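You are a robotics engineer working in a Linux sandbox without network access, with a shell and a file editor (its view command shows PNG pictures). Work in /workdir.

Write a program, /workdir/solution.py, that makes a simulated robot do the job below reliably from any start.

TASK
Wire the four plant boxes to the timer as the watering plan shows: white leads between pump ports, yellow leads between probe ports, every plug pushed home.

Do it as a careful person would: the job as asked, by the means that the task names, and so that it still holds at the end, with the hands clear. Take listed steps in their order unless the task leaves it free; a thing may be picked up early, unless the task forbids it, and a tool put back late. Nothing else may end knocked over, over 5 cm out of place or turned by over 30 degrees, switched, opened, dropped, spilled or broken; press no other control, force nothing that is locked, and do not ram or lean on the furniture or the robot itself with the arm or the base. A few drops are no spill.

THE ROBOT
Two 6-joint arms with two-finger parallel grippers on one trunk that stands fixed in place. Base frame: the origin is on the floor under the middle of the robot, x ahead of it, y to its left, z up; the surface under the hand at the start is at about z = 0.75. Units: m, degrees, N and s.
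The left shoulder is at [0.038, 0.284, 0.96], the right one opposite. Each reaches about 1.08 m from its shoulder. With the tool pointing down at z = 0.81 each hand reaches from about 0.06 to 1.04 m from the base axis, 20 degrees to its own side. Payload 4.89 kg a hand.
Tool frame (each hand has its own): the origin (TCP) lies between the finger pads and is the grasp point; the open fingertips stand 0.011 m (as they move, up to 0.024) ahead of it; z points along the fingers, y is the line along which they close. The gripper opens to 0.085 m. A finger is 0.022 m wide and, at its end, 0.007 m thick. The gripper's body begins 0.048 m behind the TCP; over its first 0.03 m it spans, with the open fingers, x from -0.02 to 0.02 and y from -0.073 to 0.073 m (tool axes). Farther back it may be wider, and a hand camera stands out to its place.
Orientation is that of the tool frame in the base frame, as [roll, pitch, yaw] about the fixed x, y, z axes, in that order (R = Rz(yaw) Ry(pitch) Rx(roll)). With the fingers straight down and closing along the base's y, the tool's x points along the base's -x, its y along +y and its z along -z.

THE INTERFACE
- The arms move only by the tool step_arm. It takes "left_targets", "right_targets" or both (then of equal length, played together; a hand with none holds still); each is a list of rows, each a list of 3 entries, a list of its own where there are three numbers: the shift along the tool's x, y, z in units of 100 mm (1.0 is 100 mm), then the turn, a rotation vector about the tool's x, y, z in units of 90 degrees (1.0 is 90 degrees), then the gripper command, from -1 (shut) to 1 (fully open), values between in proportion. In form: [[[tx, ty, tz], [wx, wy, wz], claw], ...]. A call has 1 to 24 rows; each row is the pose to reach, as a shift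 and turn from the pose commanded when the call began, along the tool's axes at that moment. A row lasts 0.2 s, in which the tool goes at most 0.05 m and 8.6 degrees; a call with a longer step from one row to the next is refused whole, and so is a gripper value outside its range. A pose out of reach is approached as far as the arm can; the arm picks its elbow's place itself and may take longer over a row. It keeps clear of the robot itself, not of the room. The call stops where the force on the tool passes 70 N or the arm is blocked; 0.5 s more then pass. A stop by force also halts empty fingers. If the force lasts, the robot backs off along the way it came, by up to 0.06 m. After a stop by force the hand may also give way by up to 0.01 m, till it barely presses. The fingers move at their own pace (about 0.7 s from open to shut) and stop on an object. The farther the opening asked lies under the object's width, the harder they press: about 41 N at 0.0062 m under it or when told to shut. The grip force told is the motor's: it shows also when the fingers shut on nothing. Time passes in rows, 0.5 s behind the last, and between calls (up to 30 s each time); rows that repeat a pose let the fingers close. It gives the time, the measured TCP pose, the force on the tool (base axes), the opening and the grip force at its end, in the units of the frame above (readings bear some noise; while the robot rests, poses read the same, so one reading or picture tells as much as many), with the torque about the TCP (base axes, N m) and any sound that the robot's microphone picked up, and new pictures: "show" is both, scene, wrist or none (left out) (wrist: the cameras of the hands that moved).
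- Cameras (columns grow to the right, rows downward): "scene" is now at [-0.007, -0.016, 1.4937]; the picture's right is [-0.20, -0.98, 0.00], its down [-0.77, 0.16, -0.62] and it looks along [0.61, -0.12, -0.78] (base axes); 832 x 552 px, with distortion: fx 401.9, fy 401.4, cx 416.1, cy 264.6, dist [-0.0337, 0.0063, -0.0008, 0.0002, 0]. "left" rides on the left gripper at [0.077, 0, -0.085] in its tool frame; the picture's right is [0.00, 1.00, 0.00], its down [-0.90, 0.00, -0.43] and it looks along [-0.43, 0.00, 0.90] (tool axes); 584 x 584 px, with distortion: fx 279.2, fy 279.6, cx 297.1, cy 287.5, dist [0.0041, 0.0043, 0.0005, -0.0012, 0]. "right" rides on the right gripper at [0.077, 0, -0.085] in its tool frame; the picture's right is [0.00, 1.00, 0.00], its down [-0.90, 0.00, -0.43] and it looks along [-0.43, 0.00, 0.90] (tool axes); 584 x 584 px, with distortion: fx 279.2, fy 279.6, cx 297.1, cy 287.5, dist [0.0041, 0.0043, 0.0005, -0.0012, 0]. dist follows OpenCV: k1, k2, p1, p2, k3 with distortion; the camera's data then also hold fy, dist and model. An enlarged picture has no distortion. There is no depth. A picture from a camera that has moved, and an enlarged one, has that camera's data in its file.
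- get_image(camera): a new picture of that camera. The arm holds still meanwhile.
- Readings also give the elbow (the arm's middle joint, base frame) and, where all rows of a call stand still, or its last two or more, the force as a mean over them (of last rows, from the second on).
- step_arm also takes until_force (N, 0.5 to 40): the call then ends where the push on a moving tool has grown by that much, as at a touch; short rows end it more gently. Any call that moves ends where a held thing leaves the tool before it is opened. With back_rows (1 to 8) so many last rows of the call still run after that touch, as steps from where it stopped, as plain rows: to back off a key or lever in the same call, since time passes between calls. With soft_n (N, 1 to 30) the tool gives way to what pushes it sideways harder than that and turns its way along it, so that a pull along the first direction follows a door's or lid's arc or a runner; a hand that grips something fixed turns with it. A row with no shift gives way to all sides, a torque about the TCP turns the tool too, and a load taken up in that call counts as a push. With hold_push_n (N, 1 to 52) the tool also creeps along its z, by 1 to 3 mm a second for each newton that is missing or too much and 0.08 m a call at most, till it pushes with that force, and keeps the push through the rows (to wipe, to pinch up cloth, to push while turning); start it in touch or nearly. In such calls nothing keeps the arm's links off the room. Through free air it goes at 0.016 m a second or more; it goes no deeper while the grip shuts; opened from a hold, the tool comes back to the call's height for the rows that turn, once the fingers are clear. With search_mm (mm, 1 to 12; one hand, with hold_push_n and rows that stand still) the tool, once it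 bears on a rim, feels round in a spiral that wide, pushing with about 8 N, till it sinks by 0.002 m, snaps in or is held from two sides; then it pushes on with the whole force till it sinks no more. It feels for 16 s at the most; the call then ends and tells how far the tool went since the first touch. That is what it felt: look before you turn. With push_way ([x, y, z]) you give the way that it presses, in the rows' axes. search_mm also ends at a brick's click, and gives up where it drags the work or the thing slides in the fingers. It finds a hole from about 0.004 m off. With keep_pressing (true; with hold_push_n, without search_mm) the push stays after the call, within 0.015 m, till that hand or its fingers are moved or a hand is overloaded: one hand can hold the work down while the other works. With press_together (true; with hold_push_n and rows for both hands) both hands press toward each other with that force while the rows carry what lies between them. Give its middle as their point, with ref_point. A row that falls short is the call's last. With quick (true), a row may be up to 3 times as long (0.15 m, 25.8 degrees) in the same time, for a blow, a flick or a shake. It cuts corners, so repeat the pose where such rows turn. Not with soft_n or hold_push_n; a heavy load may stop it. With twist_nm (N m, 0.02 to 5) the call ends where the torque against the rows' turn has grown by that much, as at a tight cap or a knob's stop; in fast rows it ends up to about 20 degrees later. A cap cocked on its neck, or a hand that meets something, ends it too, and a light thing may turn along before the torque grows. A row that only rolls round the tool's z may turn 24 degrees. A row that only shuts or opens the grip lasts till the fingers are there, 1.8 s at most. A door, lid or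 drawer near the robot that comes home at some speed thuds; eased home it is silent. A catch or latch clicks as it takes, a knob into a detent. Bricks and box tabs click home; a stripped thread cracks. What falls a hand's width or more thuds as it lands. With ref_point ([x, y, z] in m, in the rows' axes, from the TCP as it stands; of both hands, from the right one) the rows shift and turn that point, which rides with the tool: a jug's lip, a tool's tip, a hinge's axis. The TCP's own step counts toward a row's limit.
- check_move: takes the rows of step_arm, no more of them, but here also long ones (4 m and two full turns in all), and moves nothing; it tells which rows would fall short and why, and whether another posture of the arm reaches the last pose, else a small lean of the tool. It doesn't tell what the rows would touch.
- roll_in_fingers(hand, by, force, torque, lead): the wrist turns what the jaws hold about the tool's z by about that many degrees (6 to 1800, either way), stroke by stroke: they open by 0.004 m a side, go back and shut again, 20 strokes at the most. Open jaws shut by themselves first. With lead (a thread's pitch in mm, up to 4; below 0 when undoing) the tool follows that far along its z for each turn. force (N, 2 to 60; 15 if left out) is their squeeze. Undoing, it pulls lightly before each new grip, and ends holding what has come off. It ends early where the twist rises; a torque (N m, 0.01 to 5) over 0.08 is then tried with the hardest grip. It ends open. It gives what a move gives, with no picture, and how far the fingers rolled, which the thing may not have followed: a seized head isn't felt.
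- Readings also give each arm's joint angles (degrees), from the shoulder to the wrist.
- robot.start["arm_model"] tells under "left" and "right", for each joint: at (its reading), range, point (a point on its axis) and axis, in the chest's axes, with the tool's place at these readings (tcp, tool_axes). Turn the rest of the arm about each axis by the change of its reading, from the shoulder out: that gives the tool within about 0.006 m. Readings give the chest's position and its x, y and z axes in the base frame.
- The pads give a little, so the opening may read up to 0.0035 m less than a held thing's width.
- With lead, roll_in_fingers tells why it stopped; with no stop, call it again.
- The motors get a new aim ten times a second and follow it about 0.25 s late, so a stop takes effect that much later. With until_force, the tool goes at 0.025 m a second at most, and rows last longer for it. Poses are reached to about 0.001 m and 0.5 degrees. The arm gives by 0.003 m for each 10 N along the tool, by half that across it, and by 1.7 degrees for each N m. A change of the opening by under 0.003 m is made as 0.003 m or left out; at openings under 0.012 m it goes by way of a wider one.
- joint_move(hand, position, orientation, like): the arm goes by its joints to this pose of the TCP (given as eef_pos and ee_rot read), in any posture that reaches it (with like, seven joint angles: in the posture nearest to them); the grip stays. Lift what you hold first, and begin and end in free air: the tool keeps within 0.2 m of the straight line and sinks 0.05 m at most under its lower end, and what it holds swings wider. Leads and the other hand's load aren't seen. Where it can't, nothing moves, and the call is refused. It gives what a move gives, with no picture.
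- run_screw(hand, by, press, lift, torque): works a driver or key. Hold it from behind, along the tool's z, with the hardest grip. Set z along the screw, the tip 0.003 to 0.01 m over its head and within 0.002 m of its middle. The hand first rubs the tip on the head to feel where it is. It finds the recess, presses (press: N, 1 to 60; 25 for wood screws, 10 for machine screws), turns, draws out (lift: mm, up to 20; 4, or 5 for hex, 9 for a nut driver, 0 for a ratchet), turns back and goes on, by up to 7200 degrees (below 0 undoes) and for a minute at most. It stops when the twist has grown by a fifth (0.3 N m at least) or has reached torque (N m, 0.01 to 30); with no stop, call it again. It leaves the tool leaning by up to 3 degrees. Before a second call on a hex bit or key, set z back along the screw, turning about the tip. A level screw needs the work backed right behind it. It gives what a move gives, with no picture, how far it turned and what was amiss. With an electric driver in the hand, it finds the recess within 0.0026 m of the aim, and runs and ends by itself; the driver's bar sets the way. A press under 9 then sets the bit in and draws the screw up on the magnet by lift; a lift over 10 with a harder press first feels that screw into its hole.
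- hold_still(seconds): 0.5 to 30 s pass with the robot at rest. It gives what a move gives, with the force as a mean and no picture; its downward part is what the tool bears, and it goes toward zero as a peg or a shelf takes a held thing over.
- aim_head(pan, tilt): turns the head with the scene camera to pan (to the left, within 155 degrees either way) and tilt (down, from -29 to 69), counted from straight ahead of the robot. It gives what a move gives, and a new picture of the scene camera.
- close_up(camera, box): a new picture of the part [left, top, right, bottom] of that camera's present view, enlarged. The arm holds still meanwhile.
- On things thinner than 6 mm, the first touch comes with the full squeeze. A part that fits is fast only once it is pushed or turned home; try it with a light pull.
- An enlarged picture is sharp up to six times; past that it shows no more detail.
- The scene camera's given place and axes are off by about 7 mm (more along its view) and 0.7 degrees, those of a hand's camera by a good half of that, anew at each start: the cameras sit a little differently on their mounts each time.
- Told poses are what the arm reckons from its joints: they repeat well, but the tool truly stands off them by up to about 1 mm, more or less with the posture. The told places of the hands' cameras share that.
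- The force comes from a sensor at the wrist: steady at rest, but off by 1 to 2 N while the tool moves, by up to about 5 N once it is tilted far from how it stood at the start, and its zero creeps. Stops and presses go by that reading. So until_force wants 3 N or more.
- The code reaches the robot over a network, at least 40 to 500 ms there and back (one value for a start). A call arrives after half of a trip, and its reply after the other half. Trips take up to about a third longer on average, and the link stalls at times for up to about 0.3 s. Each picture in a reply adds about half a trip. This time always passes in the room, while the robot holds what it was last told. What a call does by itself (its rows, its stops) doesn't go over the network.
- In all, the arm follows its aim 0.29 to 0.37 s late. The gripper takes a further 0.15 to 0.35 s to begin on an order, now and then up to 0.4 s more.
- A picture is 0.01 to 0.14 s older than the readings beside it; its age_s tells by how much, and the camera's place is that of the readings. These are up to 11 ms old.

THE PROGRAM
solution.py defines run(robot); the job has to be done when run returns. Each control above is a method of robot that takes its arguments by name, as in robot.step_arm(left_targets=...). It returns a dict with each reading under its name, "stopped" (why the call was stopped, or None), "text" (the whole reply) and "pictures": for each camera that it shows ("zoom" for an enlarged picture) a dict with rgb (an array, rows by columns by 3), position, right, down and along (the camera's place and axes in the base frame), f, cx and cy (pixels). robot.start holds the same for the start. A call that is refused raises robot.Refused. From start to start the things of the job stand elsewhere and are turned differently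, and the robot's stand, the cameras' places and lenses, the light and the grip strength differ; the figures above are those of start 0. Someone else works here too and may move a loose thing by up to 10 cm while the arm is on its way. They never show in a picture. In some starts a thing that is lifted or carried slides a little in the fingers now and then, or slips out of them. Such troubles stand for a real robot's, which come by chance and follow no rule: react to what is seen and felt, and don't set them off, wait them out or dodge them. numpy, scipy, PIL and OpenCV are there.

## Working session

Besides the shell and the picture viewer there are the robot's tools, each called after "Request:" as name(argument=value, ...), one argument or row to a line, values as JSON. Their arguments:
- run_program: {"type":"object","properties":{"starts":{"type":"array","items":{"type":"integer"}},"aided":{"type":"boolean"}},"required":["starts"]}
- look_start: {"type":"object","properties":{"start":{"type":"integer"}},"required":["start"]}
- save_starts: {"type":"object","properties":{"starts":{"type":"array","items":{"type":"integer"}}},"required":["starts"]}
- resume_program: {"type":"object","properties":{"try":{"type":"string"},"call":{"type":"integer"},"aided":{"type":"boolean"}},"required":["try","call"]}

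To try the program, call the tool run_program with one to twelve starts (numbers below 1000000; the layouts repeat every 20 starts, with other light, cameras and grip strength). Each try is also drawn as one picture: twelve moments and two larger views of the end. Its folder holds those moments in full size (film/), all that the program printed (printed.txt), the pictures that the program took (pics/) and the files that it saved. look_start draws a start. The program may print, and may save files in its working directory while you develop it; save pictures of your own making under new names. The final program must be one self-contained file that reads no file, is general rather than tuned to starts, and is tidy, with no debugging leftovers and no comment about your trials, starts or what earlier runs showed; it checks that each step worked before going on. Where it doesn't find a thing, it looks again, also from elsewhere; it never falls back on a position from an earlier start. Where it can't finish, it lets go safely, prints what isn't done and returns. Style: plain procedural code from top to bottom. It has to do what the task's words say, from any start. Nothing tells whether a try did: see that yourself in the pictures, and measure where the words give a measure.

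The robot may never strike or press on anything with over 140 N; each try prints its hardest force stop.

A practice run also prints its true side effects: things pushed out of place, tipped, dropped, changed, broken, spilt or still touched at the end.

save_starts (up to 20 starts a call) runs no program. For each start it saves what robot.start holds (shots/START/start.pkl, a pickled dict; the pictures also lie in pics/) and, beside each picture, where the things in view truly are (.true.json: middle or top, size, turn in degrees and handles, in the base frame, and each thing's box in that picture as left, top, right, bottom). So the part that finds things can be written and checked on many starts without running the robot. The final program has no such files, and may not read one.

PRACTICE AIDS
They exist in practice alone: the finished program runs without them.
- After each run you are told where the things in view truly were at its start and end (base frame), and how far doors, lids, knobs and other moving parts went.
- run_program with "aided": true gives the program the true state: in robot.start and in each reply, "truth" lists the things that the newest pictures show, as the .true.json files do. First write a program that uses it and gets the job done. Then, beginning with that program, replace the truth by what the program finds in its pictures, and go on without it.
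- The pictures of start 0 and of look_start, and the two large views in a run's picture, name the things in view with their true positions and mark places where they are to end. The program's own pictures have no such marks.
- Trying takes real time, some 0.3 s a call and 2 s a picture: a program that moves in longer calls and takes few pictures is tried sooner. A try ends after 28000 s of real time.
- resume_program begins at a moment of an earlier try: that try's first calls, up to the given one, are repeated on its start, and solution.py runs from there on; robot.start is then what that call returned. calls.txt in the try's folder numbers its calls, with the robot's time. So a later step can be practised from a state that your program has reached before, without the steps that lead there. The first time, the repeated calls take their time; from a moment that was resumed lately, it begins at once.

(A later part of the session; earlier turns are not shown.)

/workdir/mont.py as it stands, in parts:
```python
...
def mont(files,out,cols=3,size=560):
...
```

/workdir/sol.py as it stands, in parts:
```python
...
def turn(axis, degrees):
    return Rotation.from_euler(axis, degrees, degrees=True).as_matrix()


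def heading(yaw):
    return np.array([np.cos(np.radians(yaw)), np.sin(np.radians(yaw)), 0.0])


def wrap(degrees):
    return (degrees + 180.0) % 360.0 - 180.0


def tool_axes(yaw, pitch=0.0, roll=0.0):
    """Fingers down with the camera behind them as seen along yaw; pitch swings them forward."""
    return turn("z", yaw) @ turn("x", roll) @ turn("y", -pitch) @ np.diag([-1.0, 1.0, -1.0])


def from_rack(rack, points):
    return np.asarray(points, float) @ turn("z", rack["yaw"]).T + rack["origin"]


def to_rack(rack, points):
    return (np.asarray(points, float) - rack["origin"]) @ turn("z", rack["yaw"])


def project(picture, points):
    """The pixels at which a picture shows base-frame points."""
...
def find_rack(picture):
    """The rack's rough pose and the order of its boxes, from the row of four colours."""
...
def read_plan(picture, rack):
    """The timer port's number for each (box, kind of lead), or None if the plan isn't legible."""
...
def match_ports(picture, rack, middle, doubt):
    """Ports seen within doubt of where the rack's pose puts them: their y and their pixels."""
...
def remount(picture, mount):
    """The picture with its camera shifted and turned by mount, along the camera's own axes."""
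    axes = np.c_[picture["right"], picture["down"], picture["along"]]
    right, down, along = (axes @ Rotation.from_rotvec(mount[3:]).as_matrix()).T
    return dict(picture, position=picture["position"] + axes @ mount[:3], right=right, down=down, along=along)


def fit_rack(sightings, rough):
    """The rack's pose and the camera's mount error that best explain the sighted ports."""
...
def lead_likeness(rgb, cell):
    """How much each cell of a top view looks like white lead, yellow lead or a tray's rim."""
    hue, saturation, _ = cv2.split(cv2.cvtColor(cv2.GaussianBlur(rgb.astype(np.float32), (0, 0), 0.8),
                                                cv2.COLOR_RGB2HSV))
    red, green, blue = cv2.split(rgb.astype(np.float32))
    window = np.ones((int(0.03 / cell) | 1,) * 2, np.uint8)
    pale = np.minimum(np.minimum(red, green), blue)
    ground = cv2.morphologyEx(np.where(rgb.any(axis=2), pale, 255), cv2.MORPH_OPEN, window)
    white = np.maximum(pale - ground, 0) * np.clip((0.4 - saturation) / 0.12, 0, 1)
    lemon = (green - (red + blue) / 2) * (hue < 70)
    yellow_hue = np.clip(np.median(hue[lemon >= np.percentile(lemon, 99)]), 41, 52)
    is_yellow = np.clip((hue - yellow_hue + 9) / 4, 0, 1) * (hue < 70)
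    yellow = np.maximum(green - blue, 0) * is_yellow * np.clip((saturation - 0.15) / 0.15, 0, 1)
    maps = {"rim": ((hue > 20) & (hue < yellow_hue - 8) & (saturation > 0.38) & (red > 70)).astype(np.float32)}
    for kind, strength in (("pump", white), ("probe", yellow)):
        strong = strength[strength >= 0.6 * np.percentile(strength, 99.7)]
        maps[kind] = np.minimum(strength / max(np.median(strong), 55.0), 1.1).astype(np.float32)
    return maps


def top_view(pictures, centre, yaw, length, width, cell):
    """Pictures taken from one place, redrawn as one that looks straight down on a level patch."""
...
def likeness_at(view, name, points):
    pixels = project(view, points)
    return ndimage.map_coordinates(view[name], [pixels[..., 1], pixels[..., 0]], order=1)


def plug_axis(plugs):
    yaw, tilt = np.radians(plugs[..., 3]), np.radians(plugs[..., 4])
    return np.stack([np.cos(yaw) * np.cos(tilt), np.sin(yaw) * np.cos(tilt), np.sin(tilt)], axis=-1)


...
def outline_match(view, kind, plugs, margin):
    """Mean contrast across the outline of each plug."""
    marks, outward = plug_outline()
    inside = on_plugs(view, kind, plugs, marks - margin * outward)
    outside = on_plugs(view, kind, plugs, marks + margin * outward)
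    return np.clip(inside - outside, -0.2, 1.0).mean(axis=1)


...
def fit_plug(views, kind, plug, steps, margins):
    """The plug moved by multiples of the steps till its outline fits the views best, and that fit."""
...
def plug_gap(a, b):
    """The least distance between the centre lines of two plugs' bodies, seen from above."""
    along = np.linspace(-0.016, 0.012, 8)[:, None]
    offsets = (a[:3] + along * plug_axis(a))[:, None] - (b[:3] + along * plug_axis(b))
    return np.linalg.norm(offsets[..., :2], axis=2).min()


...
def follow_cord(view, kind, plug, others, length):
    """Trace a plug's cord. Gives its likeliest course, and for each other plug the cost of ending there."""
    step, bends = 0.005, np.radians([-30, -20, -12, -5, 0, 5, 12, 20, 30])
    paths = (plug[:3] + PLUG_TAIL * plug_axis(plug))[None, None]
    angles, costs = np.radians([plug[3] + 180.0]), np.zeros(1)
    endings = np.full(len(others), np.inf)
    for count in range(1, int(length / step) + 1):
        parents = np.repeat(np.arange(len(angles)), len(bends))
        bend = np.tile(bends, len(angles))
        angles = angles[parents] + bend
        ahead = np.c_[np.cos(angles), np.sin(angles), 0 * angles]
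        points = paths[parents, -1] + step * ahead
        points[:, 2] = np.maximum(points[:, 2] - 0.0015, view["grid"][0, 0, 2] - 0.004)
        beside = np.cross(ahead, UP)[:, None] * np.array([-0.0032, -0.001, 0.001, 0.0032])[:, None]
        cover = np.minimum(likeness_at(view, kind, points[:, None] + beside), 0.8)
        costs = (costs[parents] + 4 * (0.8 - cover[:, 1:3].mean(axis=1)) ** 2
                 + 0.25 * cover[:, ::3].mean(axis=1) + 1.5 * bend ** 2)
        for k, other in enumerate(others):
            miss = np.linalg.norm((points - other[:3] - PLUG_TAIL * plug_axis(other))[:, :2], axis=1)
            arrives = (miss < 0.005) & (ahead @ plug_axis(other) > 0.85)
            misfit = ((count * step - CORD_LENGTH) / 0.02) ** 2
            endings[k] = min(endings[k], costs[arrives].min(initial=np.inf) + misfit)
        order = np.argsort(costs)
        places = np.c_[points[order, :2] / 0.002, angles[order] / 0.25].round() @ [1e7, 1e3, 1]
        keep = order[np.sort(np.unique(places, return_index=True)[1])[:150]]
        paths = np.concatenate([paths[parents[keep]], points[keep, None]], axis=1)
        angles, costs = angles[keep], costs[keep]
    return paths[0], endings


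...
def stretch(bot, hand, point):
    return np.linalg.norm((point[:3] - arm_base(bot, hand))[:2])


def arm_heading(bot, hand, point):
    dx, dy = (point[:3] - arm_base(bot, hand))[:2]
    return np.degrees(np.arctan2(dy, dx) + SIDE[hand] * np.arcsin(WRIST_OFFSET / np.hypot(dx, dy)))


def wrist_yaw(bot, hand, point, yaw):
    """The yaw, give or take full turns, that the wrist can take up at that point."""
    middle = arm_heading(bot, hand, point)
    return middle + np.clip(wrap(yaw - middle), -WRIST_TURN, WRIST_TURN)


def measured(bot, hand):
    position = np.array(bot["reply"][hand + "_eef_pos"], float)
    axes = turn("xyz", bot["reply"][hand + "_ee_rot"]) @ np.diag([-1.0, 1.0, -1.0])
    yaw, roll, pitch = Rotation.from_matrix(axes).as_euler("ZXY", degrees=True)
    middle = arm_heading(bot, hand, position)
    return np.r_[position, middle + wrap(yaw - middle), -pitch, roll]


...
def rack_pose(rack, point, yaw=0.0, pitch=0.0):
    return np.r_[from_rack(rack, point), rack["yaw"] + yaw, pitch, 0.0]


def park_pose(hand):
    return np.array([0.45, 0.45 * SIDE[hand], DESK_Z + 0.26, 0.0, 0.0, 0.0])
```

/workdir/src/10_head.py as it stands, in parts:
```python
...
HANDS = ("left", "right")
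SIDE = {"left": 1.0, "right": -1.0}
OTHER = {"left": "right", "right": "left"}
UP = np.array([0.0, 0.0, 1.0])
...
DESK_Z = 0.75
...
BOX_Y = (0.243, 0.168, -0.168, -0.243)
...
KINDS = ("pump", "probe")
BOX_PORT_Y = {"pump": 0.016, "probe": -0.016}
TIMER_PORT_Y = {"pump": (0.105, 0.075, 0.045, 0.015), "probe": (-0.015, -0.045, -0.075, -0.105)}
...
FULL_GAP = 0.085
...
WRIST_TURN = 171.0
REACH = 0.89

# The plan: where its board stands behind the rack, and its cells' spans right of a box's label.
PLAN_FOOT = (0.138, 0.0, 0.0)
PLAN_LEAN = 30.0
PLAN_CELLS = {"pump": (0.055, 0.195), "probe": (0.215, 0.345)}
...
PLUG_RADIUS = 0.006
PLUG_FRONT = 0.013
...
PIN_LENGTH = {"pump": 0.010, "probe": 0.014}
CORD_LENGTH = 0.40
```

View /workdir/v/a.png

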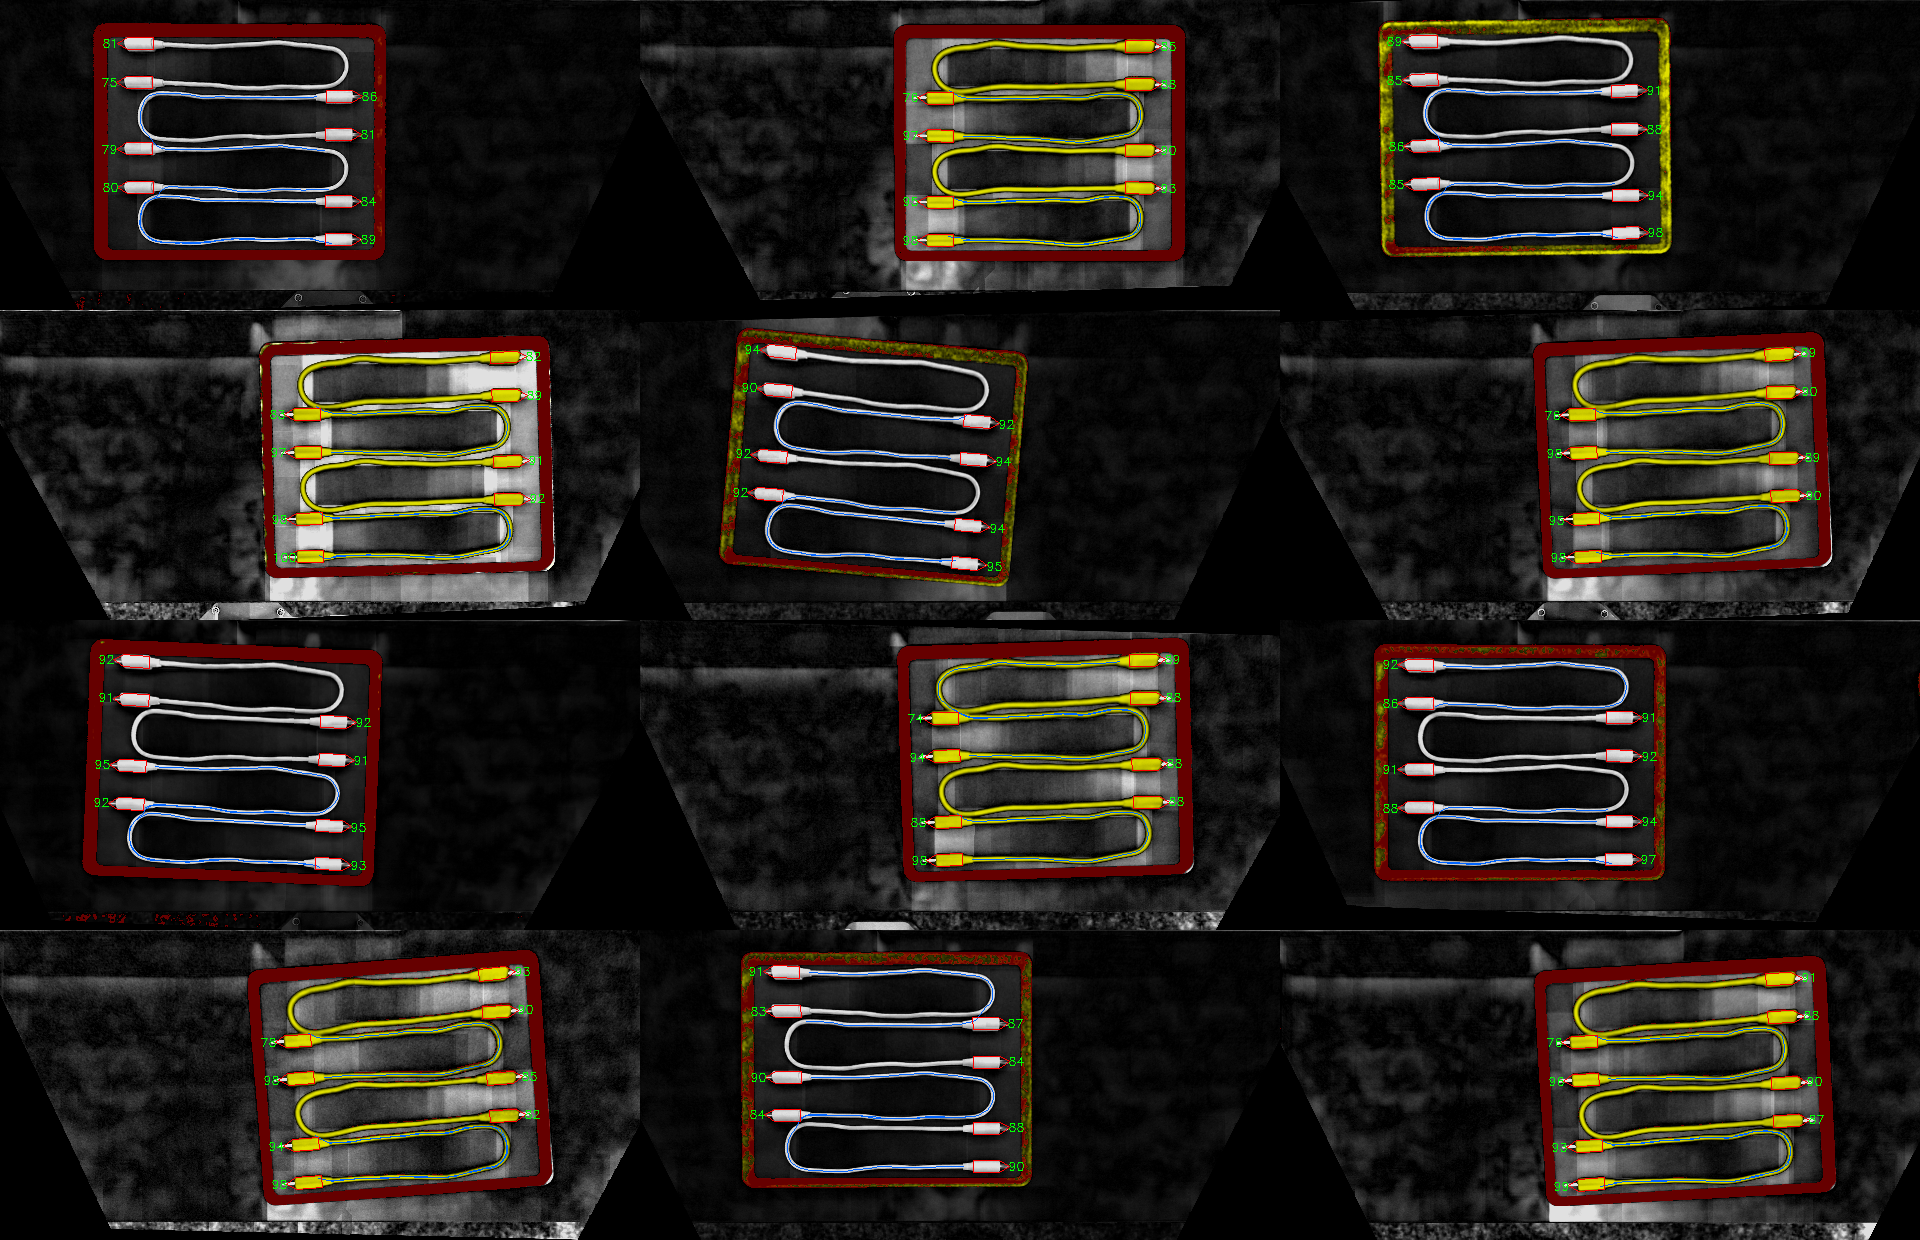

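```bash
cd /workdir; python3 - <<'E'
s=open('src/40_leads.py').read()
s=s.replace('''    pale = np.minimum(np.minimum(red, green), blue)
    ground = cv2.morphologyEx(np.where(rgb.any(axis=2), pale, 255), cv2.MORPH_OPEN, window)
    white = np.maximum(pale - ground, 0) * np.clip((0.4 - saturation) / 0.12, 0, 1)
''','''    ground = cv2.morphologyEx(np.where(rgb.any(axis=2), green, 255), cv2.MORPH_OPEN, window)
    white = np.maximum(green - ground, 0) * np.clip((0.38 - saturation) / 0.12, 0, 1)
''')
s=s.replace('''    yellow_hue = np.clip(np.median(hue[lemon >= np.percentile(lemon, 99)]), 41, 52)
''','''    yellow_hue = np.median(hue[lemon >= np.percentile(lemon, 99)])
    if not 40 < yellow_hue < 58:
        yellow_hue = 48
    yellow_hue = min(yellow_hue, 50)
''')
s=s.replace('''        for k, other in enumerate(others):
            miss''','''        misfit = ((count * step - CORD_LENGTH) / 0.02) ** 2
        for k, other in enumerate(others if misfit < 12 else []):
            miss''').replace('''            misfit = ((count * step - CORD_LENGTH) / 0.02) ** 2
            endings''','''            endings''')
s+='''
def cheapest_pairing(costs, left):
    """The split of the indices in left into pairs that has the least cost, and that cost."""
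    if len(left) < 2:
        return [], 0.0
    options = []
    for mate in left[1:]:
        pairs, cost = cheapest_pairing(costs, [k for k in left[1:] if k != mate])
        options.append(([(left[0], mate)] + pairs, cost + costs[left[0], mate]))
    return min(options, key=lambda option: option[1])

'''
open('src/40_leads.py','w').write(s)
s=open('src/60_motion.py').read()
s=s[:s.index('def park_pose')]+'''def park_pose(bot, hand):
    middle = bot["rack"][hand]["origin"][1] if bot["rack"] else 0.0
    return np.array([0.45, middle + 0.5 * SIDE[hand], DESK_Z + 0.25, 0.0, 0.0, 0.0])


def shifted(pose, shift):
    return np.r_[pose[:3] + shift, pose[3:]]


def raised(pose, height):
    return shifted(pose, max(height - pose[2], 0.0) * UP)


def travel(bot, hand, waypoints):
    """Take an empty hand over the rack's height to its waypoints while the other one makes room."""
    paths = {hand: [raised(bot["aim"][hand], CLEAR_Z)] + waypoints}
    other = OTHER[hand]
    if np.linalg.norm((bot["aim"][other] - park_pose(bot, other))[:3]) > 0.02:
        paths[other] = [raised(bot["aim"][other], CLEAR_Z), park_pose(bot, other)]
    if move(bot, paths):
        return True
    move(bot, {other: [raised(bot["aim"][other], CLEAR_Z), park_pose(bot, other)]})
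    return move(bot, {hand: [raised(bot["aim"][hand], CLEAR_Z)] + waypoints})


def set_grip(bot, hand, gap):
    """Open or shut the fingers where the hand stands; gives the opening that they came to."""
    bot["gap"][hand] = gap
    move(bot, {hand: [bot["aim"][hand]]})
    return finger_gap(bot, hand)


def finger_gap(bot, hand):
    return bot["reply"][hand + "_finger_gap"]


def close_up(bot, camera, box):
    reply = bot["robot"].close_up(camera=camera, box=[int(edge) for edge in box])
    return reply["pictures"]["zoom"]


def view_of(bot, hand, plug, size, cell):
    """A top view of the square of that size round a plug, from where the hand stands."""
    pose, first = measured(bot, hand), bot["robot"].start
    in_tool = tool_axes(*pose[3:]).T @ (plug[:3] - pose[:3])
    as_at_start = first[hand + "_eef_pos"] + turn("xyz", first[hand + "_ee_rot"]) @ in_tool
    camera = remount(first["pictures"][hand], bot["mount"][hand])
    half = np.clip(0.55 * size * camera["f"] / ((as_at_start - camera["position"]) @ camera["along"]), 50, 280)
    middle = np.clip(project(camera, as_at_start), half, np.array(camera["rgb"].shape[1::-1]) - half)
    picture = remount(close_up(bot, hand, np.r_[middle - half, middle + half]), bot["mount"][hand])
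    return top_view([picture], plug[:3], plug[3], size, size, cell)

'''
open('src/60_motion.py','w').write(s)
s=open('src/10_head.py').read()
s=s.replace('''REACH = 0.89
''','''REACH = 0.89
OPEN_GAP = 0.02
FINGERTIP = 0.0237
CLEAR_Z = DESK_Z + 0.125
''')
open('src/10_head.py','w').write(s)
E
cat > src/70_survey.py <<'E'

# ---------------------------------------------------------------- looking round

def study_plan(bot):
    """The rack's rough pose and the plan, from the head camera; (None, None) if it can't see them."""
    robot = bot["robot"]
    move(bot, {hand: [park_pose(bot, hand)] for hand in HANDS})
    for aim in (None, (0, 45), (12, 38), (-12, 38), (0, 55)):
        reply = robot.aim_head(pan=aim[0], tilt=aim[1]) if aim else robot.get_image(camera="scene")
        picture = reply["pictures"]["scene"]
        rack = find_rack(picture)
        if rack is None:
            continue
        corners = [(x, y, z) for x, z in ((0.10, -0.02), (0.26, 0.22)) for y in (-0.25, 0.25)]
        pixels = np.clip(project(picture, from_rack(rack, corners)), 0, picture["rgb"].shape[1::-1])
        plan = read_plan(close_up(bot, "scene", np.r_[pixels.min(axis=0), pixels.max(axis=0)]), rack)
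        if plan:
            return rack, plan
    return None, None


def calibrate(bot, rough):
    """View the ports from several sides to get, for each hand, the rack's pose and its camera's mount."""
    views = (((-0.10, 0.17, 0.09), 0, 30, (130, 130, 460, 460)),
             ((-0.06, 0.16, 0.06), 55, 25, (130, 150, 460, 480)),
             ((-0.06, 0.20, 0.05), 0, 45, (130, 130, 460, 460)),
             ((-0.06, 0.16, 0.06), -55, 25, (130, 150, 460, 480)),
             ((-0.05, 0.15, 0.05), 0, 0, (170, 260, 420, 510)))
    for sidestep in (0.0, 0.03, -0.02):
        bot["rack"], bot["mount"] = dict.fromkeys(HANDS, rough), dict.fromkeys(HANDS, np.zeros(6))
        sightings, miss = {hand: [] for hand in HANDS}, dict.fromkeys(HANDS, np.inf)
        for (x, y, z), yaw, pitch, box in views:
            move(bot, {hand: [rack_pose(bot["rack"][hand], (x, (y + sidestep) * SIDE[hand], z), yaw, pitch)]
                       for hand in HANDS})
            for hand in HANDS:
                picture = close_up(bot, hand, box)
                ports = match_ports(remount(picture, bot["mount"][hand]), bot["rack"][hand],
                                    0.16 * SIDE[hand], 0.02 if sightings[hand] else 0.05)
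                if ports:
                    sightings[hand].append((picture, *ports))
                    bot["rack"][hand], bot["mount"][hand], miss[hand] = fit_rack(sightings[hand], rough)
        if all(len(sightings[hand]) >= 4 and miss[hand] < 0.0005 for hand in HANDS):
            return True
    return False


def overview(bot, y, x=-0.15):
    """A top view of the desk in front of the rack, from above that place in the rack's frame."""
    hand = min(HANDS, key=lambda h: stretch(bot, h, from_rack(bot["rack"][h], (x, y, 0))))
    rack = bot["rack"][hand]
    travel(bot, hand, [rack_pose(rack, (x, y, 0.2), 0, 7)])
    pictures = [remount(close_up(bot, hand, box), bot["mount"][hand])
                for box in ((0, 0, 312, 312), (272, 0, 584, 312))]
    return top_view(pictures, from_rack(rack, (-0.16, y, LYING_Z)), rack["yaw"], 0.31, 0.62, 0.001)


def seated_plug(rack, y):
    return np.r_[from_rack(rack, (-PLUG_FRONT, y, 0.0)), rack["yaw"], 0.0]


def loose_plugs(bot, view, kind):
    """The plugs of a view that aren't in a port."""
    seated = [project(view, seated_plug(bot["rack"]["left"], y)[:3]) for y in bot["seated"]]
    return [(plug, quality) for plug, quality in find_plugs(view, kind)
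            if all(np.linalg.norm(project(view, plug[:3]) - pixel) * view["cell"] > 0.018 for pixel in seated)]


def sight_plugs(bot, kind, count, places):
    """Look from place after place till that many loose plugs are clearly seen."""
    plugs, views = [], []
    for place in places:
        views.append(overview(bot, *place))
        merged = []
        for plug, quality in sorted(plugs + loose_plugs(bot, views[-1], kind), key=lambda item: -item[1]):
            if all(plug_gap(plug, other) > 0.008 for other, _ in merged):
                merged.append((plug, quality))
        plugs = merged
        if sum(quality > 0.5 for _, quality in plugs) >= count:
            break
    bot["view"] = views[0]
    return plugs, views


def cord_costs(views, kind, plugs):
    """For each two plugs, how unlikely it looks that one cord joins them."""
    costs = np.full((len(plugs), len(plugs)), NO_CORD)
    for view in views if len(plugs) > 2 else []:
        for k, plug in enumerate(plugs):
            if costs[k].min() > 0.3 * NO_CORD:
                endings = follow_cord(view, kind, plug, plugs, CORD_LENGTH + 0.04)[1]
                costs[k] = costs[:, k] = np.minimum(costs[k], endings)
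    return costs


def first_survey(bot, kind):
    """Find the leads of one kind: each has its loose plugs and the port that holds its other end."""
    side = 1 if kind == "pump" else -1
    found, views = sight_plugs(bot, kind, 8, [(y * side,) for y in (0.2, 0.4, 0.0, -0.2, -0.4)])
    plugs = [plug for plug, _ in found[:min(8, len(found) // 2 * 2)]]
    apart = np.array([[np.linalg.norm(a[:3] - b[:3]) for a in plugs] for b in plugs])
    pairs = cheapest_pairing(cord_costs(views, kind, plugs) + 20 * apart, list(range(len(plugs))))[0]
    bot["leads"][kind] = [{"plugs": [plugs[a], plugs[b]], "port": None} for a, b in pairs]


def survey(bot, kind):
    """Bring the leads of one kind up to date: where their loose plugs lie and which belong together."""
    leads = bot["leads"][kind]
    owners = [k for k, lead in enumerate(leads) for _ in lead["plugs"]]
    plugs = [plug for lead in leads for plug in lead["plugs"]]
    side = np.sign(np.mean([to_rack(bot["rack"]["left"], plug[:3])[1] for plug in plugs]))
    places = [(0.2 * side,), (0.0, -0.12), (0.36 * side, -0.12), (-0.2 * side,)]
    found, views = sight_plugs(bot, kind, len(plugs), places)
    costs = np.zeros((len(plugs), len(found)))
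    for k, plug in enumerate(plugs):
        weight = 0.3 if leads[owners[k]].get("handled") else 1.0
        costs[k] = [weight * np.log1p(np.linalg.norm(plug[:2] - other[:2]) / 0.01) - 8 * min(quality, 0.65)
                    for other, quality in found]
    for old, new in zip(*linear_sum_assignment(costs)):
        plugs[old] = found[new][0]

    owners += [k for k, lead in enumerate(leads) if lead["port"] is not None]
    costs = np.full((len(owners), len(owners)), NO_CORD)
    costs[:len(plugs), :len(plugs)] = cord_costs(views, kind, plugs)
    costs[len(plugs):, len(plugs):] = np.inf
    costs += 0.25 * NO_CORD * np.not_equal.outer(owners, owners)
    bot["leads"][kind] = [{"plugs": [plugs[k] for k in pair if k < len(plugs)],
                           "port": leads[owners[pair[1]]]["port"] if pair[1] >= len(plugs) else None}
                          for pair in cheapest_pairing(costs, list(range(len(owners))))[0]]


def free_spot(bot):
    """A bare place on the desk, between the trays, that both hands reach."""
    view = bot["view"]
    taken = (np.maximum(view["pump"], view["probe"]) > 0.6) | (view["rim"] > 0) | ~view["seen"]
    taken = cv2.morphologyEx(taken.astype(np.uint8), cv2.MORPH_OPEN, np.ones((2, 2)))
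    room = cv2.distanceTransform(1 - taken, cv2.DIST_L2, 5) * view["cell"]
    x, y, _ = np.moveaxis(to_rack(bot["rack"]["left"], view["grid"]), -1, 0)
    merit = np.minimum(room, 0.04) - 0.15 * np.hypot(x + 0.2, y) - (abs(x + 0.17) > 0.07) - (abs(y) > 0.11)
    return view["grid"][np.unravel_index(merit.argmax(), merit.shape)]

E
cat > src/80_handle.py <<'E'

# ---------------------------------------------------------------- handling a plug

def pose_holding(point, angles, offset):
    """The pose that brings what lies at offset in the tool's frame to that point."""
    return np.r_[point - tool_axes(*angles) @ offset, angles]


def grasp_pose(bot, hand, plug):
    angles = (wrist_yaw(bot, hand, plug, plug[3]), plug[4] if abs(plug[4]) > 4 else 0.0, 0.0)
    return pose_holding(plug[:3], angles, np.array([-0.001, 0.0, FINGERTIP - PLUG_RADIUS]))


def near_rack(bot, point, yaw):
    """Whether the gripper, down at the desk over that point, would touch the rack or its plugs."""
    rack = bot["rack"]["left"]
    x, y, _ = to_rack(rack, point)
    sideways = abs(np.sin(np.radians(yaw - rack["yaw"])))
    if any(abs(y - port) < 0.026 for port in bot["seated"]) and x > -0.05 - 0.01 * sideways:
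        return True
    return abs(y) < 0.31 and x > -0.022 - 0.035 * sideways


def locate_plug(bot, hand, kind, plug):
    """Measure a plug from straight above and aslant; the hand ends just over it. None if it's gone."""
    pose = grasp_pose(bot, hand, plug)
    ahead = next((d for d in (0.07, 0.05, 0.03) if stretch(bot, hand, plug[:3] + d * heading(plug[3])) < REACH), 0)
    over = raised(shifted(pose, ahead * heading(plug[3])), CLEAR_Z)
    over[3] = arm_heading(bot, hand, over) + np.clip(over[3] - arm_heading(bot, hand, over), -WRIST_TURN, WRIST_TURN)
    if not travel(bot, hand, [over]):
        return None
    above = view_of(bot, hand, plug, 0.14, 0.0005)
    close = [found for found, _ in find_plugs(above, kind) if np.linalg.norm(found[:2] - plug[:2]) < 0.011]
    if not close or abs(wrap(close[0][3] - plug[3])) > 30:
        return None
    pose = grasp_pose(bot, hand, close[0])
    if not move(bot, {hand: [raised(pose, CLEAR_Z - 0.01), shifted(pose, 0.035 * UP)]}):
        return None
    aslant = view_of(bot, hand, close[0], 0.08, 0.0003)
    heights = close[0] + np.outer(np.arange(-0.007, 0.02, 0.001), [0, 0, 1, 0, 0])
    plug = heights[outline_match(aslant, kind, heights, 0.0015).argmax()]
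    plug, _ = fit_plug([above, aslant], kind, plug, np.diag([0.0005, 0.0005, 0.0005, 2, 3]), [0.0015, 0.0007])
    return plug if outline_match(aslant, kind, plug[None], 0.0015)[0] > 0.25 else None


def take_plug(bot, hand, plug):
    """Grip the plug under the hand. Gives its middle in the tool's frame, or None with open fingers."""
    pose = grasp_pose(bot, hand, plug)
    forward = tool_axes(*pose[3:])[:, 2]
    move(bot, {hand: [shifted(pose, -0.018 * forward), shifted(pose, 0.0 * forward)]}, until_force=5)
    for _ in range(2):
        here = measured(bot, hand)
        overlap = FINGERTIP - (plug[:3] - here[:3]) @ forward
        if overlap < 0.0005:
            return None
        if abs(set_grip(bot, hand, 0.0) - 2 * PLUG_RADIUS) < 0.0013:
            here = measured(bot, hand)
            return tool_axes(*here[3:]).T @ (plug[:3] - here[:3]) * [1, 0, 1]
        set_grip(bot, hand, OPEN_GAP)
        if overlap < 0.0025:
            return None
        move(bot, {hand: [shifted(here, (0.0015 - overlap) * forward)]})
    return None


def holds_plug(bot, hand):
    return abs(finger_gap(bot, hand) - 2 * PLUG_RADIUS) < 0.002


def seat_in_fingers(bot, hand, kind, offset):
    """How far the held plug has slid (m) and tipped (degrees) since it was taken, by the hand's camera."""
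    pose = measured(bot, hand)
    plug = np.r_[pose[:3] + tool_axes(*pose[3:]) @ offset, pose[3], pose[4]]
    view = view_of(bot, hand, plug, 0.07, 0.0003)
    along, across = np.r_[heading(plug[3]), 0, 0], np.r_[heading(plug[3] + 90), 0, 0]
    slides = plug + np.outer(np.arange(-0.008, 0.0081, 0.001), along)
    seen, match = fit_plug([view], kind, slides[outline_match(view, kind, slides, 0.0015).argmax()],
                           [0.0005 * along, 0.0003 * across, [0, 0, 0, 0, 3]], [0.0012, 0.0007])
    return (seen - plug) @ along, seen[4] - plug[4], (seen - plug) @ across, match


def carry_to_port(bot, hand, offset, y):
    """Lift the held plug and bring it in front of the port at y, keeping its cord off the rack."""
    rack, start = bot["rack"][hand], bot["aim"][hand]
    height = rack["origin"][2] + 0.04
    x_from, y_from, _ = to_rack(rack, start[:3])
    end = raised(pose_holding(from_rack(rack, (-0.075, y, 0.0)), (rack["yaw"], 0, 0), offset), height)
    bow = np.r_[from_rack(rack, (min(x_from, -0.15) / 2 - 0.075, 0.3 * y_from + 0.7 * y, 0.04)),
                0.4 * start[3] + 0.6 * end[3], 0, 0]
    return move(bot, {hand: [raised(start, height), bow, end]}) and holds_plug(bot, hand)


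def push_home(bot, hand, kind, offset, y):
    """Feel the held plug into the port at y and press till it snaps. True if it is home."""
    rack = bot["rack"][hand]
    inward = heading(rack["yaw"])
    home = pose_holding(seated_plug(rack, y)[:3], (rack["yaw"], 0, 0), offset)
    ready = shifted(home, -(PIN_LENGTH[kind] + 0.004) * inward)
    if not move(bot, {hand: [shifted(ready, 0.018 * UP - 0.004 * inward), ready]}) or not holds_plug(bot, hand):
        return False
    tip = (offset - [PLUG_FRONT + PIN_LENGTH[kind], 0, 0]).tolist()
    bot["sounds"] = ""
    for options in ({"hold_push_n": 30, "search_mm": 5}, {"hold_push_n": 50}):
        move(bot, {hand: [bot["aim"][hand]] * 6}, push_way=[-1, 0, 0], ref_point=tip, **options)
        here = measured(bot, hand)
        short = (seated_plug(rack, y)[:3] - here[:3] - tool_axes(*here[3:]) @ offset) @ inward
        if "snap" in bot["sounds"] and short < 0.005:
            return True
        if short > PIN_LENGTH[kind] - 0.002 or not holds_plug(bot, hand):
            break
    move(bot, {hand: [shifted(measured(bot, hand), -(PIN_LENGTH[kind] + 0.015) * inward)]})
    return False


def let_go(bot, hand):
    for _ in range(2):
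        if set_grip(bot, hand, OPEN_GAP) > OPEN_GAP - 0.004:
            break


def lay_down(bot, hand, offset, cord_from):
    """Lay the held plug on a bare spot with its cord toward cord_from; gives the plug as laid."""
    spot = free_spot(bot)
    away = spot - cord_from
    yaw = wrist_yaw(bot, hand, spot, np.clip(np.degrees(np.arctan2(away[1], away[0])), -100, 100))
    pose = pose_holding(spot, (yaw, 0, 0), offset)
    height = bot["rack"][hand]["origin"][2] + 0.045
    move(bot, {hand: [raised(bot["aim"][hand], height), raised(pose, height), shifted(pose, 0.008 * UP)]})
    move(bot, {hand: [shifted(pose, -0.007 * UP)]}, until_force=4)
    let_go(bot, hand)
    return np.r_[spot, yaw, 0.0]


def draw_out(bot, hand, kind, plug):
    """Take a plug that can't be gripped where it lies by its cord and draw it toward the bare desk."""
    view = bot["view"]
    course = follow_cord(view, kind, plug, [], 0.16)[0]
    best_cost, best = np.inf, None
    for k in range(2, len(course) - 8):
        way = course[k - 1] - course[k + 1]
        yaw = np.degrees(np.arctan2(way[1], way[0]))
        soles = np.array([course[k] + a * heading(yaw) + b * heading(yaw + 90)
                          for a in np.linspace(-0.013, 0.013, 9) for b in (-0.016, -0.011, -0.006, 0.006, 0.011, 0.016)])
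        cost = sum((likeness_at(view, name, soles) > 0.5).mean() for name in KINDS + ("rim",)) + 0.004 * k
        if cost < best_cost and not near_rack(bot, course[k], yaw) and stretch(bot, hand, course[k]) < REACH:
            best_cost, best = cost, (course[k], (wrap(2 * yaw) / 2, 0, 0))
    if best is None:
        return
    pose = pose_holding(*best, np.array([0, 0, FINGERTIP]))
    travel(bot, hand, [raised(pose, CLEAR_Z), shifted(pose, 0.02 * UP)])
    move(bot, {hand: [shifted(pose, -0.008 * UP)]}, until_force=4)
    if 0.001 < set_grip(bot, hand, 0.0) < 0.007:
        way = (free_spot(bot) - pose[:3]) * [1, 1, 0]
        end = shifted(pose, way * min(1.0, 0.08 / np.linalg.norm(way)))
        move(bot, {hand: [shifted(pose, 0.03 * UP), shifted(end, 0.04 * UP), shifted(end, 0.012 * UP)]})
    let_go(bot, hand)

E
cat > src/90_job.py <<'E'

# ---------------------------------------------------------------- the job

def choose_step(bot, kind, ports, attempt):
    """The lead to work on, which of its loose plugs to take, and the port that it goes to."""
    rack = bot["rack"]["left"]
    for lead in bot["leads"][kind]:
        if lead["port"] in ports:
            return lead, 0, ports[1 - ports.index(lead["port"])]
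    spare = [lead for lead in bot["leads"][kind] if lead["port"] is None]
    if not spare:
        return None
    middle = from_rack(rack, (0, np.mean(ports), 0))
    lead = min(spare, key=lambda lead: sum(np.linalg.norm(plug[:3] - middle) for plug in lead["plugs"]))
    places = to_rack(rack, np.array(lead["plugs"])[:, :3])
    first = (places[:, 0].argmax() + attempt // 2) % 2
    return lead, first, min(ports, key=lambda y: abs(y - places[1 - first, 1]))


def choose_hand(bot, plug, y):
    """The hand to take a plug with, and whether it also reaches the port at y."""
    port = seated_plug(bot["rack"]["left"], y)
    farthest = {hand: max(stretch(bot, hand, plug), stretch(bot, hand, port)) for hand in HANDS}
    hand = min(HANDS, key=farthest.get)
    if farthest[hand] < REACH:
        return hand, True
    return min(HANDS, key=lambda hand: stretch(bot, hand, plug)), False


def plug_in(bot, kind, lead, index, y):
    """One try to bring a plug of the lead home in the port at y. The hand ends empty."""
    plug = lead["plugs"][index]
    hand, direct = choose_hand(bot, plug, y)
    rack = bot["rack"][hand]
    other_end = lead["plugs"][1 - index] if lead["port"] is None else seated_plug(rack, lead["port"])
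    offset = None
    if not near_rack(bot, plug[:3], plug[3]):
        located = locate_plug(bot, hand, kind, plug)
        if located is None and not bot["missed"]:
            bot["missed"] = True
            return False
        offset = None if located is None else take_plug(bot, hand, located)
    lead["handled"], bot["missed"] = True, False
    if offset is None:
        draw_out(bot, hand, kind, plug)
        return False
    if direct and carry_to_port(bot, hand, offset, y):
        slid, tipped, *_ = seat_in_fingers(bot, hand, kind, offset)
        if abs(slid) < 0.03 and abs(tipped) < 80 and push_home(bot, hand, kind, offset, y):
            let_go(bot, hand)
            return True
    if finger_gap(bot, hand) > 0.002:
        lead["plugs"][index] = lay_down(bot, hand, offset, other_end[:3])
    else:
        let_go(bot, hand)
    return False


def connect(bot, kind, ports):
    """Join two ports by one lead of that kind, trying each plug several times."""
    attempt = 0
    while attempt < 8 and not all(y in bot["seated"] for y in ports):
        if kind not in bot["leads"]:
            first_survey(bot, kind)
        elif bot["leads"][kind]:
            survey(bot, kind)
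        step = choose_step(bot, kind, ports, attempt)
        if step is None:
            return
        lead, index, y = step
        attempt += 1
        if plug_in(bot, kind, lead, index, y):
            attempt = 0
            bot["seated"].add(y)
            lead["port"] = y
            del lead["plugs"][index]
            bot["leads"][kind] = [lead for lead in bot["leads"][kind] if lead["plugs"]]


def wire(bot):
    """Do the whole job; gives a list of what isn't done."""
    rough, plan = study_plan(bot)
    if plan is None:
        return ["all leads: the rack or its plan wasn't seen"]
    if not calibrate(bot, rough):
        return ["all leads: the ports weren't seen"]
    links = [(name, kind, (box + BOX_PORT_Y[kind], TIMER_PORT_Y[kind][plan[name, kind] - 1]))
             for name, box in zip(rough["boxes"], BOX_Y) for kind in KINDS]
    # Leads that cross the rack's middle go first, inner boxes before outer ones,
    # so that no slack comes to lie on plugs that are still waiting.
    links.sort(key=lambda link: (link[2][0] * link[2][1] > 0, abs(link[2][0])))
    bot["gap"] = dict.fromkeys(HANDS, OPEN_GAP)
    for _, kind, ports in links:
        connect(bot, kind, ports)
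    return [f"the {kind} lead of {name}" for name, kind, ports in links if not bot["seated"].issuperset(ports)]


def run(robot):
    bot = {"robot": robot, "reply": robot.start, "gap": dict.fromkeys(HANDS, FULL_GAP), "sounds": "",
           "rack": None, "leads": {}, "seated": set(), "missed": False}
    bot["aim"] = {hand: measured(bot, hand) for hand in HANDS}
    missing = wire(bot)
    move(bot, {hand: [raised(bot["aim"][hand], CLEAR_Z), park_pose(bot, hand)] for hand in HANDS})
    print("Not done: " + "; ".join(missing) if missing else "All eight leads are plugged in as the plan shows.")
E
sed -i 's/^CORD_LENGTH = 0.40/CORD_LENGTH = 0.40\nLYING_Z = -0.025\nNO_CORD = 25.0/' src/10_head.py
cat > dev.py <<'E'


# ======== DEV
import time as _t, pickle as _pk
np.set_printoptions(precision=4,suppress=True,linewidth=200)
_B={'n':0}
def _fmt(v):
    if isinstance(v,dict): return '{..}' if ('robot' in v or 'grid' in v) else '{'+','.join(f'{k}:{_fmt(x)}' for k,x in v.items())+'}'
    if isinstance(v,(list,tuple)): return '('+', '.join(_fmt(x) for x in v)+')'
    if isinstance(v,np.ndarray): return '['+' '.join('%.4f'%x if abs(x)<1.2 else '%.1f'%x for x in v.ravel())+']'
    if isinstance(v,(float,np.floating)): return '%.4f'%v
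    return str(v)
def _wrap(name,pre=False):
    f=globals()[name]
    def g(bot,*a,**k):
        _B['bot']=bot
        if pre: print(f"{bot['reply']['time']:.0f} c{_B.get('c',0)} >{name}",_fmt(a))
        r=f(bot,*a,**k)
        print(f"{bot['reply']['time']:.0f} c{_B.get('c',0)}  {name}",'' if pre else _fmt(a),'->',_fmt(r))
        if name=='calibrate': print(_fmt(bot['rack']),_fmt(bot['mount']))
        if name in('survey','first_survey'):
            print('     leads',[(l['port'] and round(l['port'],3),[(*(to_rack(bot['rack']['left'],p[:3])[:2]*1000).round().astype(int).tolist(),int(p[3])) for p in l['plugs']]) for l in bot['leads'][a[0]]])
        if name in('plug_in','calibrate'):
            _pk.dump({k:v for k,v in bot.items() if k in('rack','mount','leads','seated','gap','aim')},open(f"state_{_B.get('c',0):03d}.pkl",'wb'))
        return r
    globals()[name]=g
for _n in ['study_plan','calibrate','first_survey','survey','locate_plug','take_plug','carry_to_port','seat_in_fingers','push_home','lay_down','draw_out','inspect_ports','press_again']:
    if _n in globals(): _wrap(_n)
_wrap('plug_in',True)
_move=move
def move(bot,paths,**o):
    ok=_move(bot,paths,**o); r=bot['reply']
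    if not ok or o or r.get('heard'):
        h=list(paths)[0]
        print(f"      mv {r['time']} {h}",{k:v for k,v in o.items() if k in('until_force','hold_push_n','search_mm')},_fmt(measured(bot,h)),r[h+'_ft_force'],r[h+'_finger_gap'],r[h+'_gripper_force'],r.get(f'the {h} tool went since the first touch',''),'HEARD '+str(r['heard']) if r.get('heard') else '',(r['stopped'] or '')[:110])
    return ok
def _draw(view,found,tag):
    im=(np.clip(np.dstack([view['pump']*.8,view['pump']*.8+view['probe']*.8,view['pump']*.8+view['probe']*.8+view['rim']*.4]),0,1)*255).astype(np.uint8)
    P=lambda X:project(view,X).round().astype(np.int32)
    for pl,q in found:
        ax=plug_axis(pl);n=np.cross(ax,[0,0,1]);c=pl[:3]
        cv2.polylines(im,[P(np.array([c+a*ax+b*n for a,b in [(-.013,.006),(.013,.006),(.023,0),(.013,-.006),(-.013,-.006)]]))],True,(0,0,255),1)
        cv2.putText(im,'%d'%(q*100),tuple(int(v) for v in P(c+0.03*ax)+[-8,4]),0,0.4,(0,255,0),1)
    cv2.imwrite(f"d{_B.get('c',0):03d}_{tag}.jpg",im)
_fp=find_plugs
def find_plugs(view,kind):
    r=_fp(view,kind); _draw(view,r,'ov' if view['cell']>0.0009 else 'ab'); print('     q',[round(float(q),2) for _,q in r]); return r
_vo=view_of
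def view_of(bot,hand,plug,size,cell):
    v=_vo(bot,hand,plug,size,cell)
    tr=[t for t in _B.get('truth') or [] if 'plug' in t['name'] and np.linalg.norm(np.array(t['centre'])-plug[:3])<0.015]
    if tr and cell<0.0004: print('     TRUE',tr[0]['centre'],tr[0]['yaw'],tr[0]['tilt'],'vs',_fmt(plug))
    _B.setdefault('log',[]).append(dict(z=_B['z'],c=_B['c'],hand=hand,plug=plug,size=size,cell=cell,mount=bot['mount'][hand],true=tr,pose=measured(bot,hand)))
    _pk.dump(_B['log'],open('views.pkl','wb'))
    return v
class _R:
    def __init__(s,r): s.r=r; s.start=r.start; s.Refused=r.Refused
    def __getattr__(s,n):
        def f(**k):
            _B['c']=_B.get('c',0)+1
            if n=='close_up': _B['z']=_B.get('z',-1)+1
            x=getattr(s.r,n)(**k)
            if x.get('truth'): _B['truth']=x['truth']
            if x.get('time',0)>_B.get('limit',1500): raise TimeoutError
            return x
        return f
_run=run
def run(robot):
    t=_t.time()
    try: _run(_R(robot))
    except TimeoutError: print('LIMIT')
    print('real',_t.time()-t); print(' '*3000)
E
echo "_B['limit']=150" > lim.py; ./build.sh dev.py lim.py; python3 -c "import solution"; python3 t3.py | head -5
```

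```text
0 left [0.94 0.89 0.88 0.83 0.83 0.82 0.82 0.79] [0.06 0.03 0.79]
    [(2, 3.2, inf), (3, 3.3, inf), (0, 3.4, inf), (1, 3.3, inf), (5, 3.1, inf), (4, 3.0, inf), (7, 3.4, inf), (6, 3.3, inf)]
    [[0.2, -0.0, 0.3, 1.3, 1.0, 1.2, 1.5, 2.0], [0.4, 0.1, 0.1, 0.6, -0.7, -0.8, 1.5, 1.1]]
0 right [0.99 0.98 0.95 0.93 0.91 0.89 0.86 0.76] [0.05 0.04 0.77]
    [(2, 3.2, inf), (7, 4.3, inf), (0, 3.4, inf), (4, 3.2, inf), (3, 3.4, inf), (6, 5.0, inf), (5, 5.3, inf), (1, 4.3, inf)]
```

Request:
run_program(
  starts=[0,11],
  aided=true,
)

```text
start 0: the program ran to its end; ended at 151 s after 87 calls; force stops 0; side effects: wt probe lead b is still touched; picture: runs/007_start0/film.png
truly, at the start (base frame, m): white pump lead middle [0.444, 0.157, 0.758]; white pump plug middle [0.425, 0.041, 0.761], turned 180.0 degrees; white pump plug middle [0.463, 0.041, 0.761], turned 180.0 degrees; white pump lead middle [0.496, 0.122, 0.758]; white pump plug middle [0.477, 0.239, 0.761], turned 0.0 degrees; white pump plug middle [0.515, 0.239, 0.761], turned 0.0 degrees; white pump lead middle [0.548, 0.157, 0.758]; white pump plug middle [0.529, 0.041, 0.761], turned 180.0 degrees; white pump plug middle [0.567, 0.041, 0.761], turned 180.0 degrees; white pump lead middle [0.6, 0.122, 0.758]; white pump plug middle [0.581, 0.238, 0.761], turned 0.0 degrees; white pump plug middle [0.619, 0.238, 0.761], turned 0.0 degrees; yellow probe lead middle [0.444, -0.438, 0.758]; yellow probe plug middle [0.425, -0.319, 0.761], turned 0.0 degrees; yellow probe plug middle [0.463, -0.319, 0.761], turned 0.0 degrees; yellow probe lead middle [0.496, -0.403, 0.758]
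truly, at the end (base frame, m): white pump lead middle [0.446, 0.153, 0.758]; white pump plug middle [0.425, 0.041, 0.761], turned 180.0 degrees; white pump plug middle [0.464, 0.034, 0.761], turned 179.0 degrees; white pump lead middle [0.491, 0.122, 0.758]; white pump plug middle [0.477, 0.239, 0.761], turned 0.0 degrees; white pump plug middle [0.514, 0.238, 0.761], turned -7.0 degrees; white pump lead middle [0.605, -0.171, 0.777]; white pump plug middle [0.657, -0.292, 0.785], turned -90.0 degrees; white pump plug middle [0.657, -0.036, 0.786], turned -89.0 degrees; white pump lead middle [0.601, 0.123, 0.758]; white pump plug middle [0.581, 0.241, 0.761], turned 0.0 degrees; white pump plug middle [0.619, 0.239, 0.761], turned 0.0 degrees; yellow probe lead middle [0.569, -0.296, 0.769]; yellow probe plug middle [0.429, -0.295, 0.761], turned 53.0 degrees; yellow probe plug middle [0.658, -0.185, 0.787], turned -90.0 degrees; yellow probe lead middle [0.495, -0.399, 0.758]

start 11: the program ran to its end; ended at 152 s after 72 calls; force stops 0; side effects: none; picture: runs/007_start11/film.png
truly, at the start (base frame, m): white pump lead middle [0.542, 0.353, 0.758]; white pump plug middle [0.517, 0.238, 0.761], turned 177.0 degrees; white pump plug middle [0.555, 0.237, 0.761], turned 177.0 degrees; white pump lead middle [0.592, 0.316, 0.758]; white pump plug middle [0.578, 0.433, 0.761], turned -3.0 degrees; white pump plug middle [0.616, 0.431, 0.761], turned -3.0 degrees; white pump lead middle [0.646, 0.349, 0.758]; white pump plug middle [0.621, 0.234, 0.761], turned 177.0 degrees; white pump plug middle [0.659, 0.232, 0.761], turned 177.0 degrees; white pump lead middle [0.696, 0.311, 0.758]; white pump plug middle [0.682, 0.428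, 0.761], turned -3.0 degrees; white pump plug middle [0.72, 0.427, 0.761], turned -3.0 degrees; yellow probe lead middle [0.544, -0.238, 0.758]; yellow probe plug middle [0.525, -0.119, 0.761], turned 0.0 degrees; yellow probe plug middle [0.563, -0.119, 0.761], turned 0.0 degrees; yellow probe lead middle [0.596, -0.203, 0.758]
truly, at the end (base frame, m): white pump lead middle [0.54, 0.355, 0.758]; white pump plug middle [0.515, 0.24, 0.761], turned 177.0 degrees; white pump plug middle [0.553, 0.238, 0.761], turned 177.0 degrees; white pump lead middle [0.59, 0.317, 0.758]; white pump plug middle [0.577, 0.434, 0.761], turned -3.0 degrees; white pump plug middle [0.615, 0.432, 0.761], turned -3.0 degrees; white pump lead middle [0.644, 0.349, 0.758]; white pump plug middle [0.618, 0.234, 0.761], turned 177.0 degrees; white pump plug middle [0.656, 0.232, 0.761], turned 177.0 degrees; white pump lead middle [0.694, 0.311, 0.758]; white pump plug middle [0.681, 0.428, 0.761], turned -3.0 degrees; white pump plug middle [0.719, 0.426, 0.761], turned -3.0 degrees; yellow probe lead middle [0.545, -0.235, 0.757]; yellow probe plug middle [0.525, -0.119, 0.761], turned 0.0 degrees; yellow probe plug middle [0.563, -0.115, 0.761], turned 1.0 degrees; yellow probe lead middle [0.593, -0.203, 0.757]
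```

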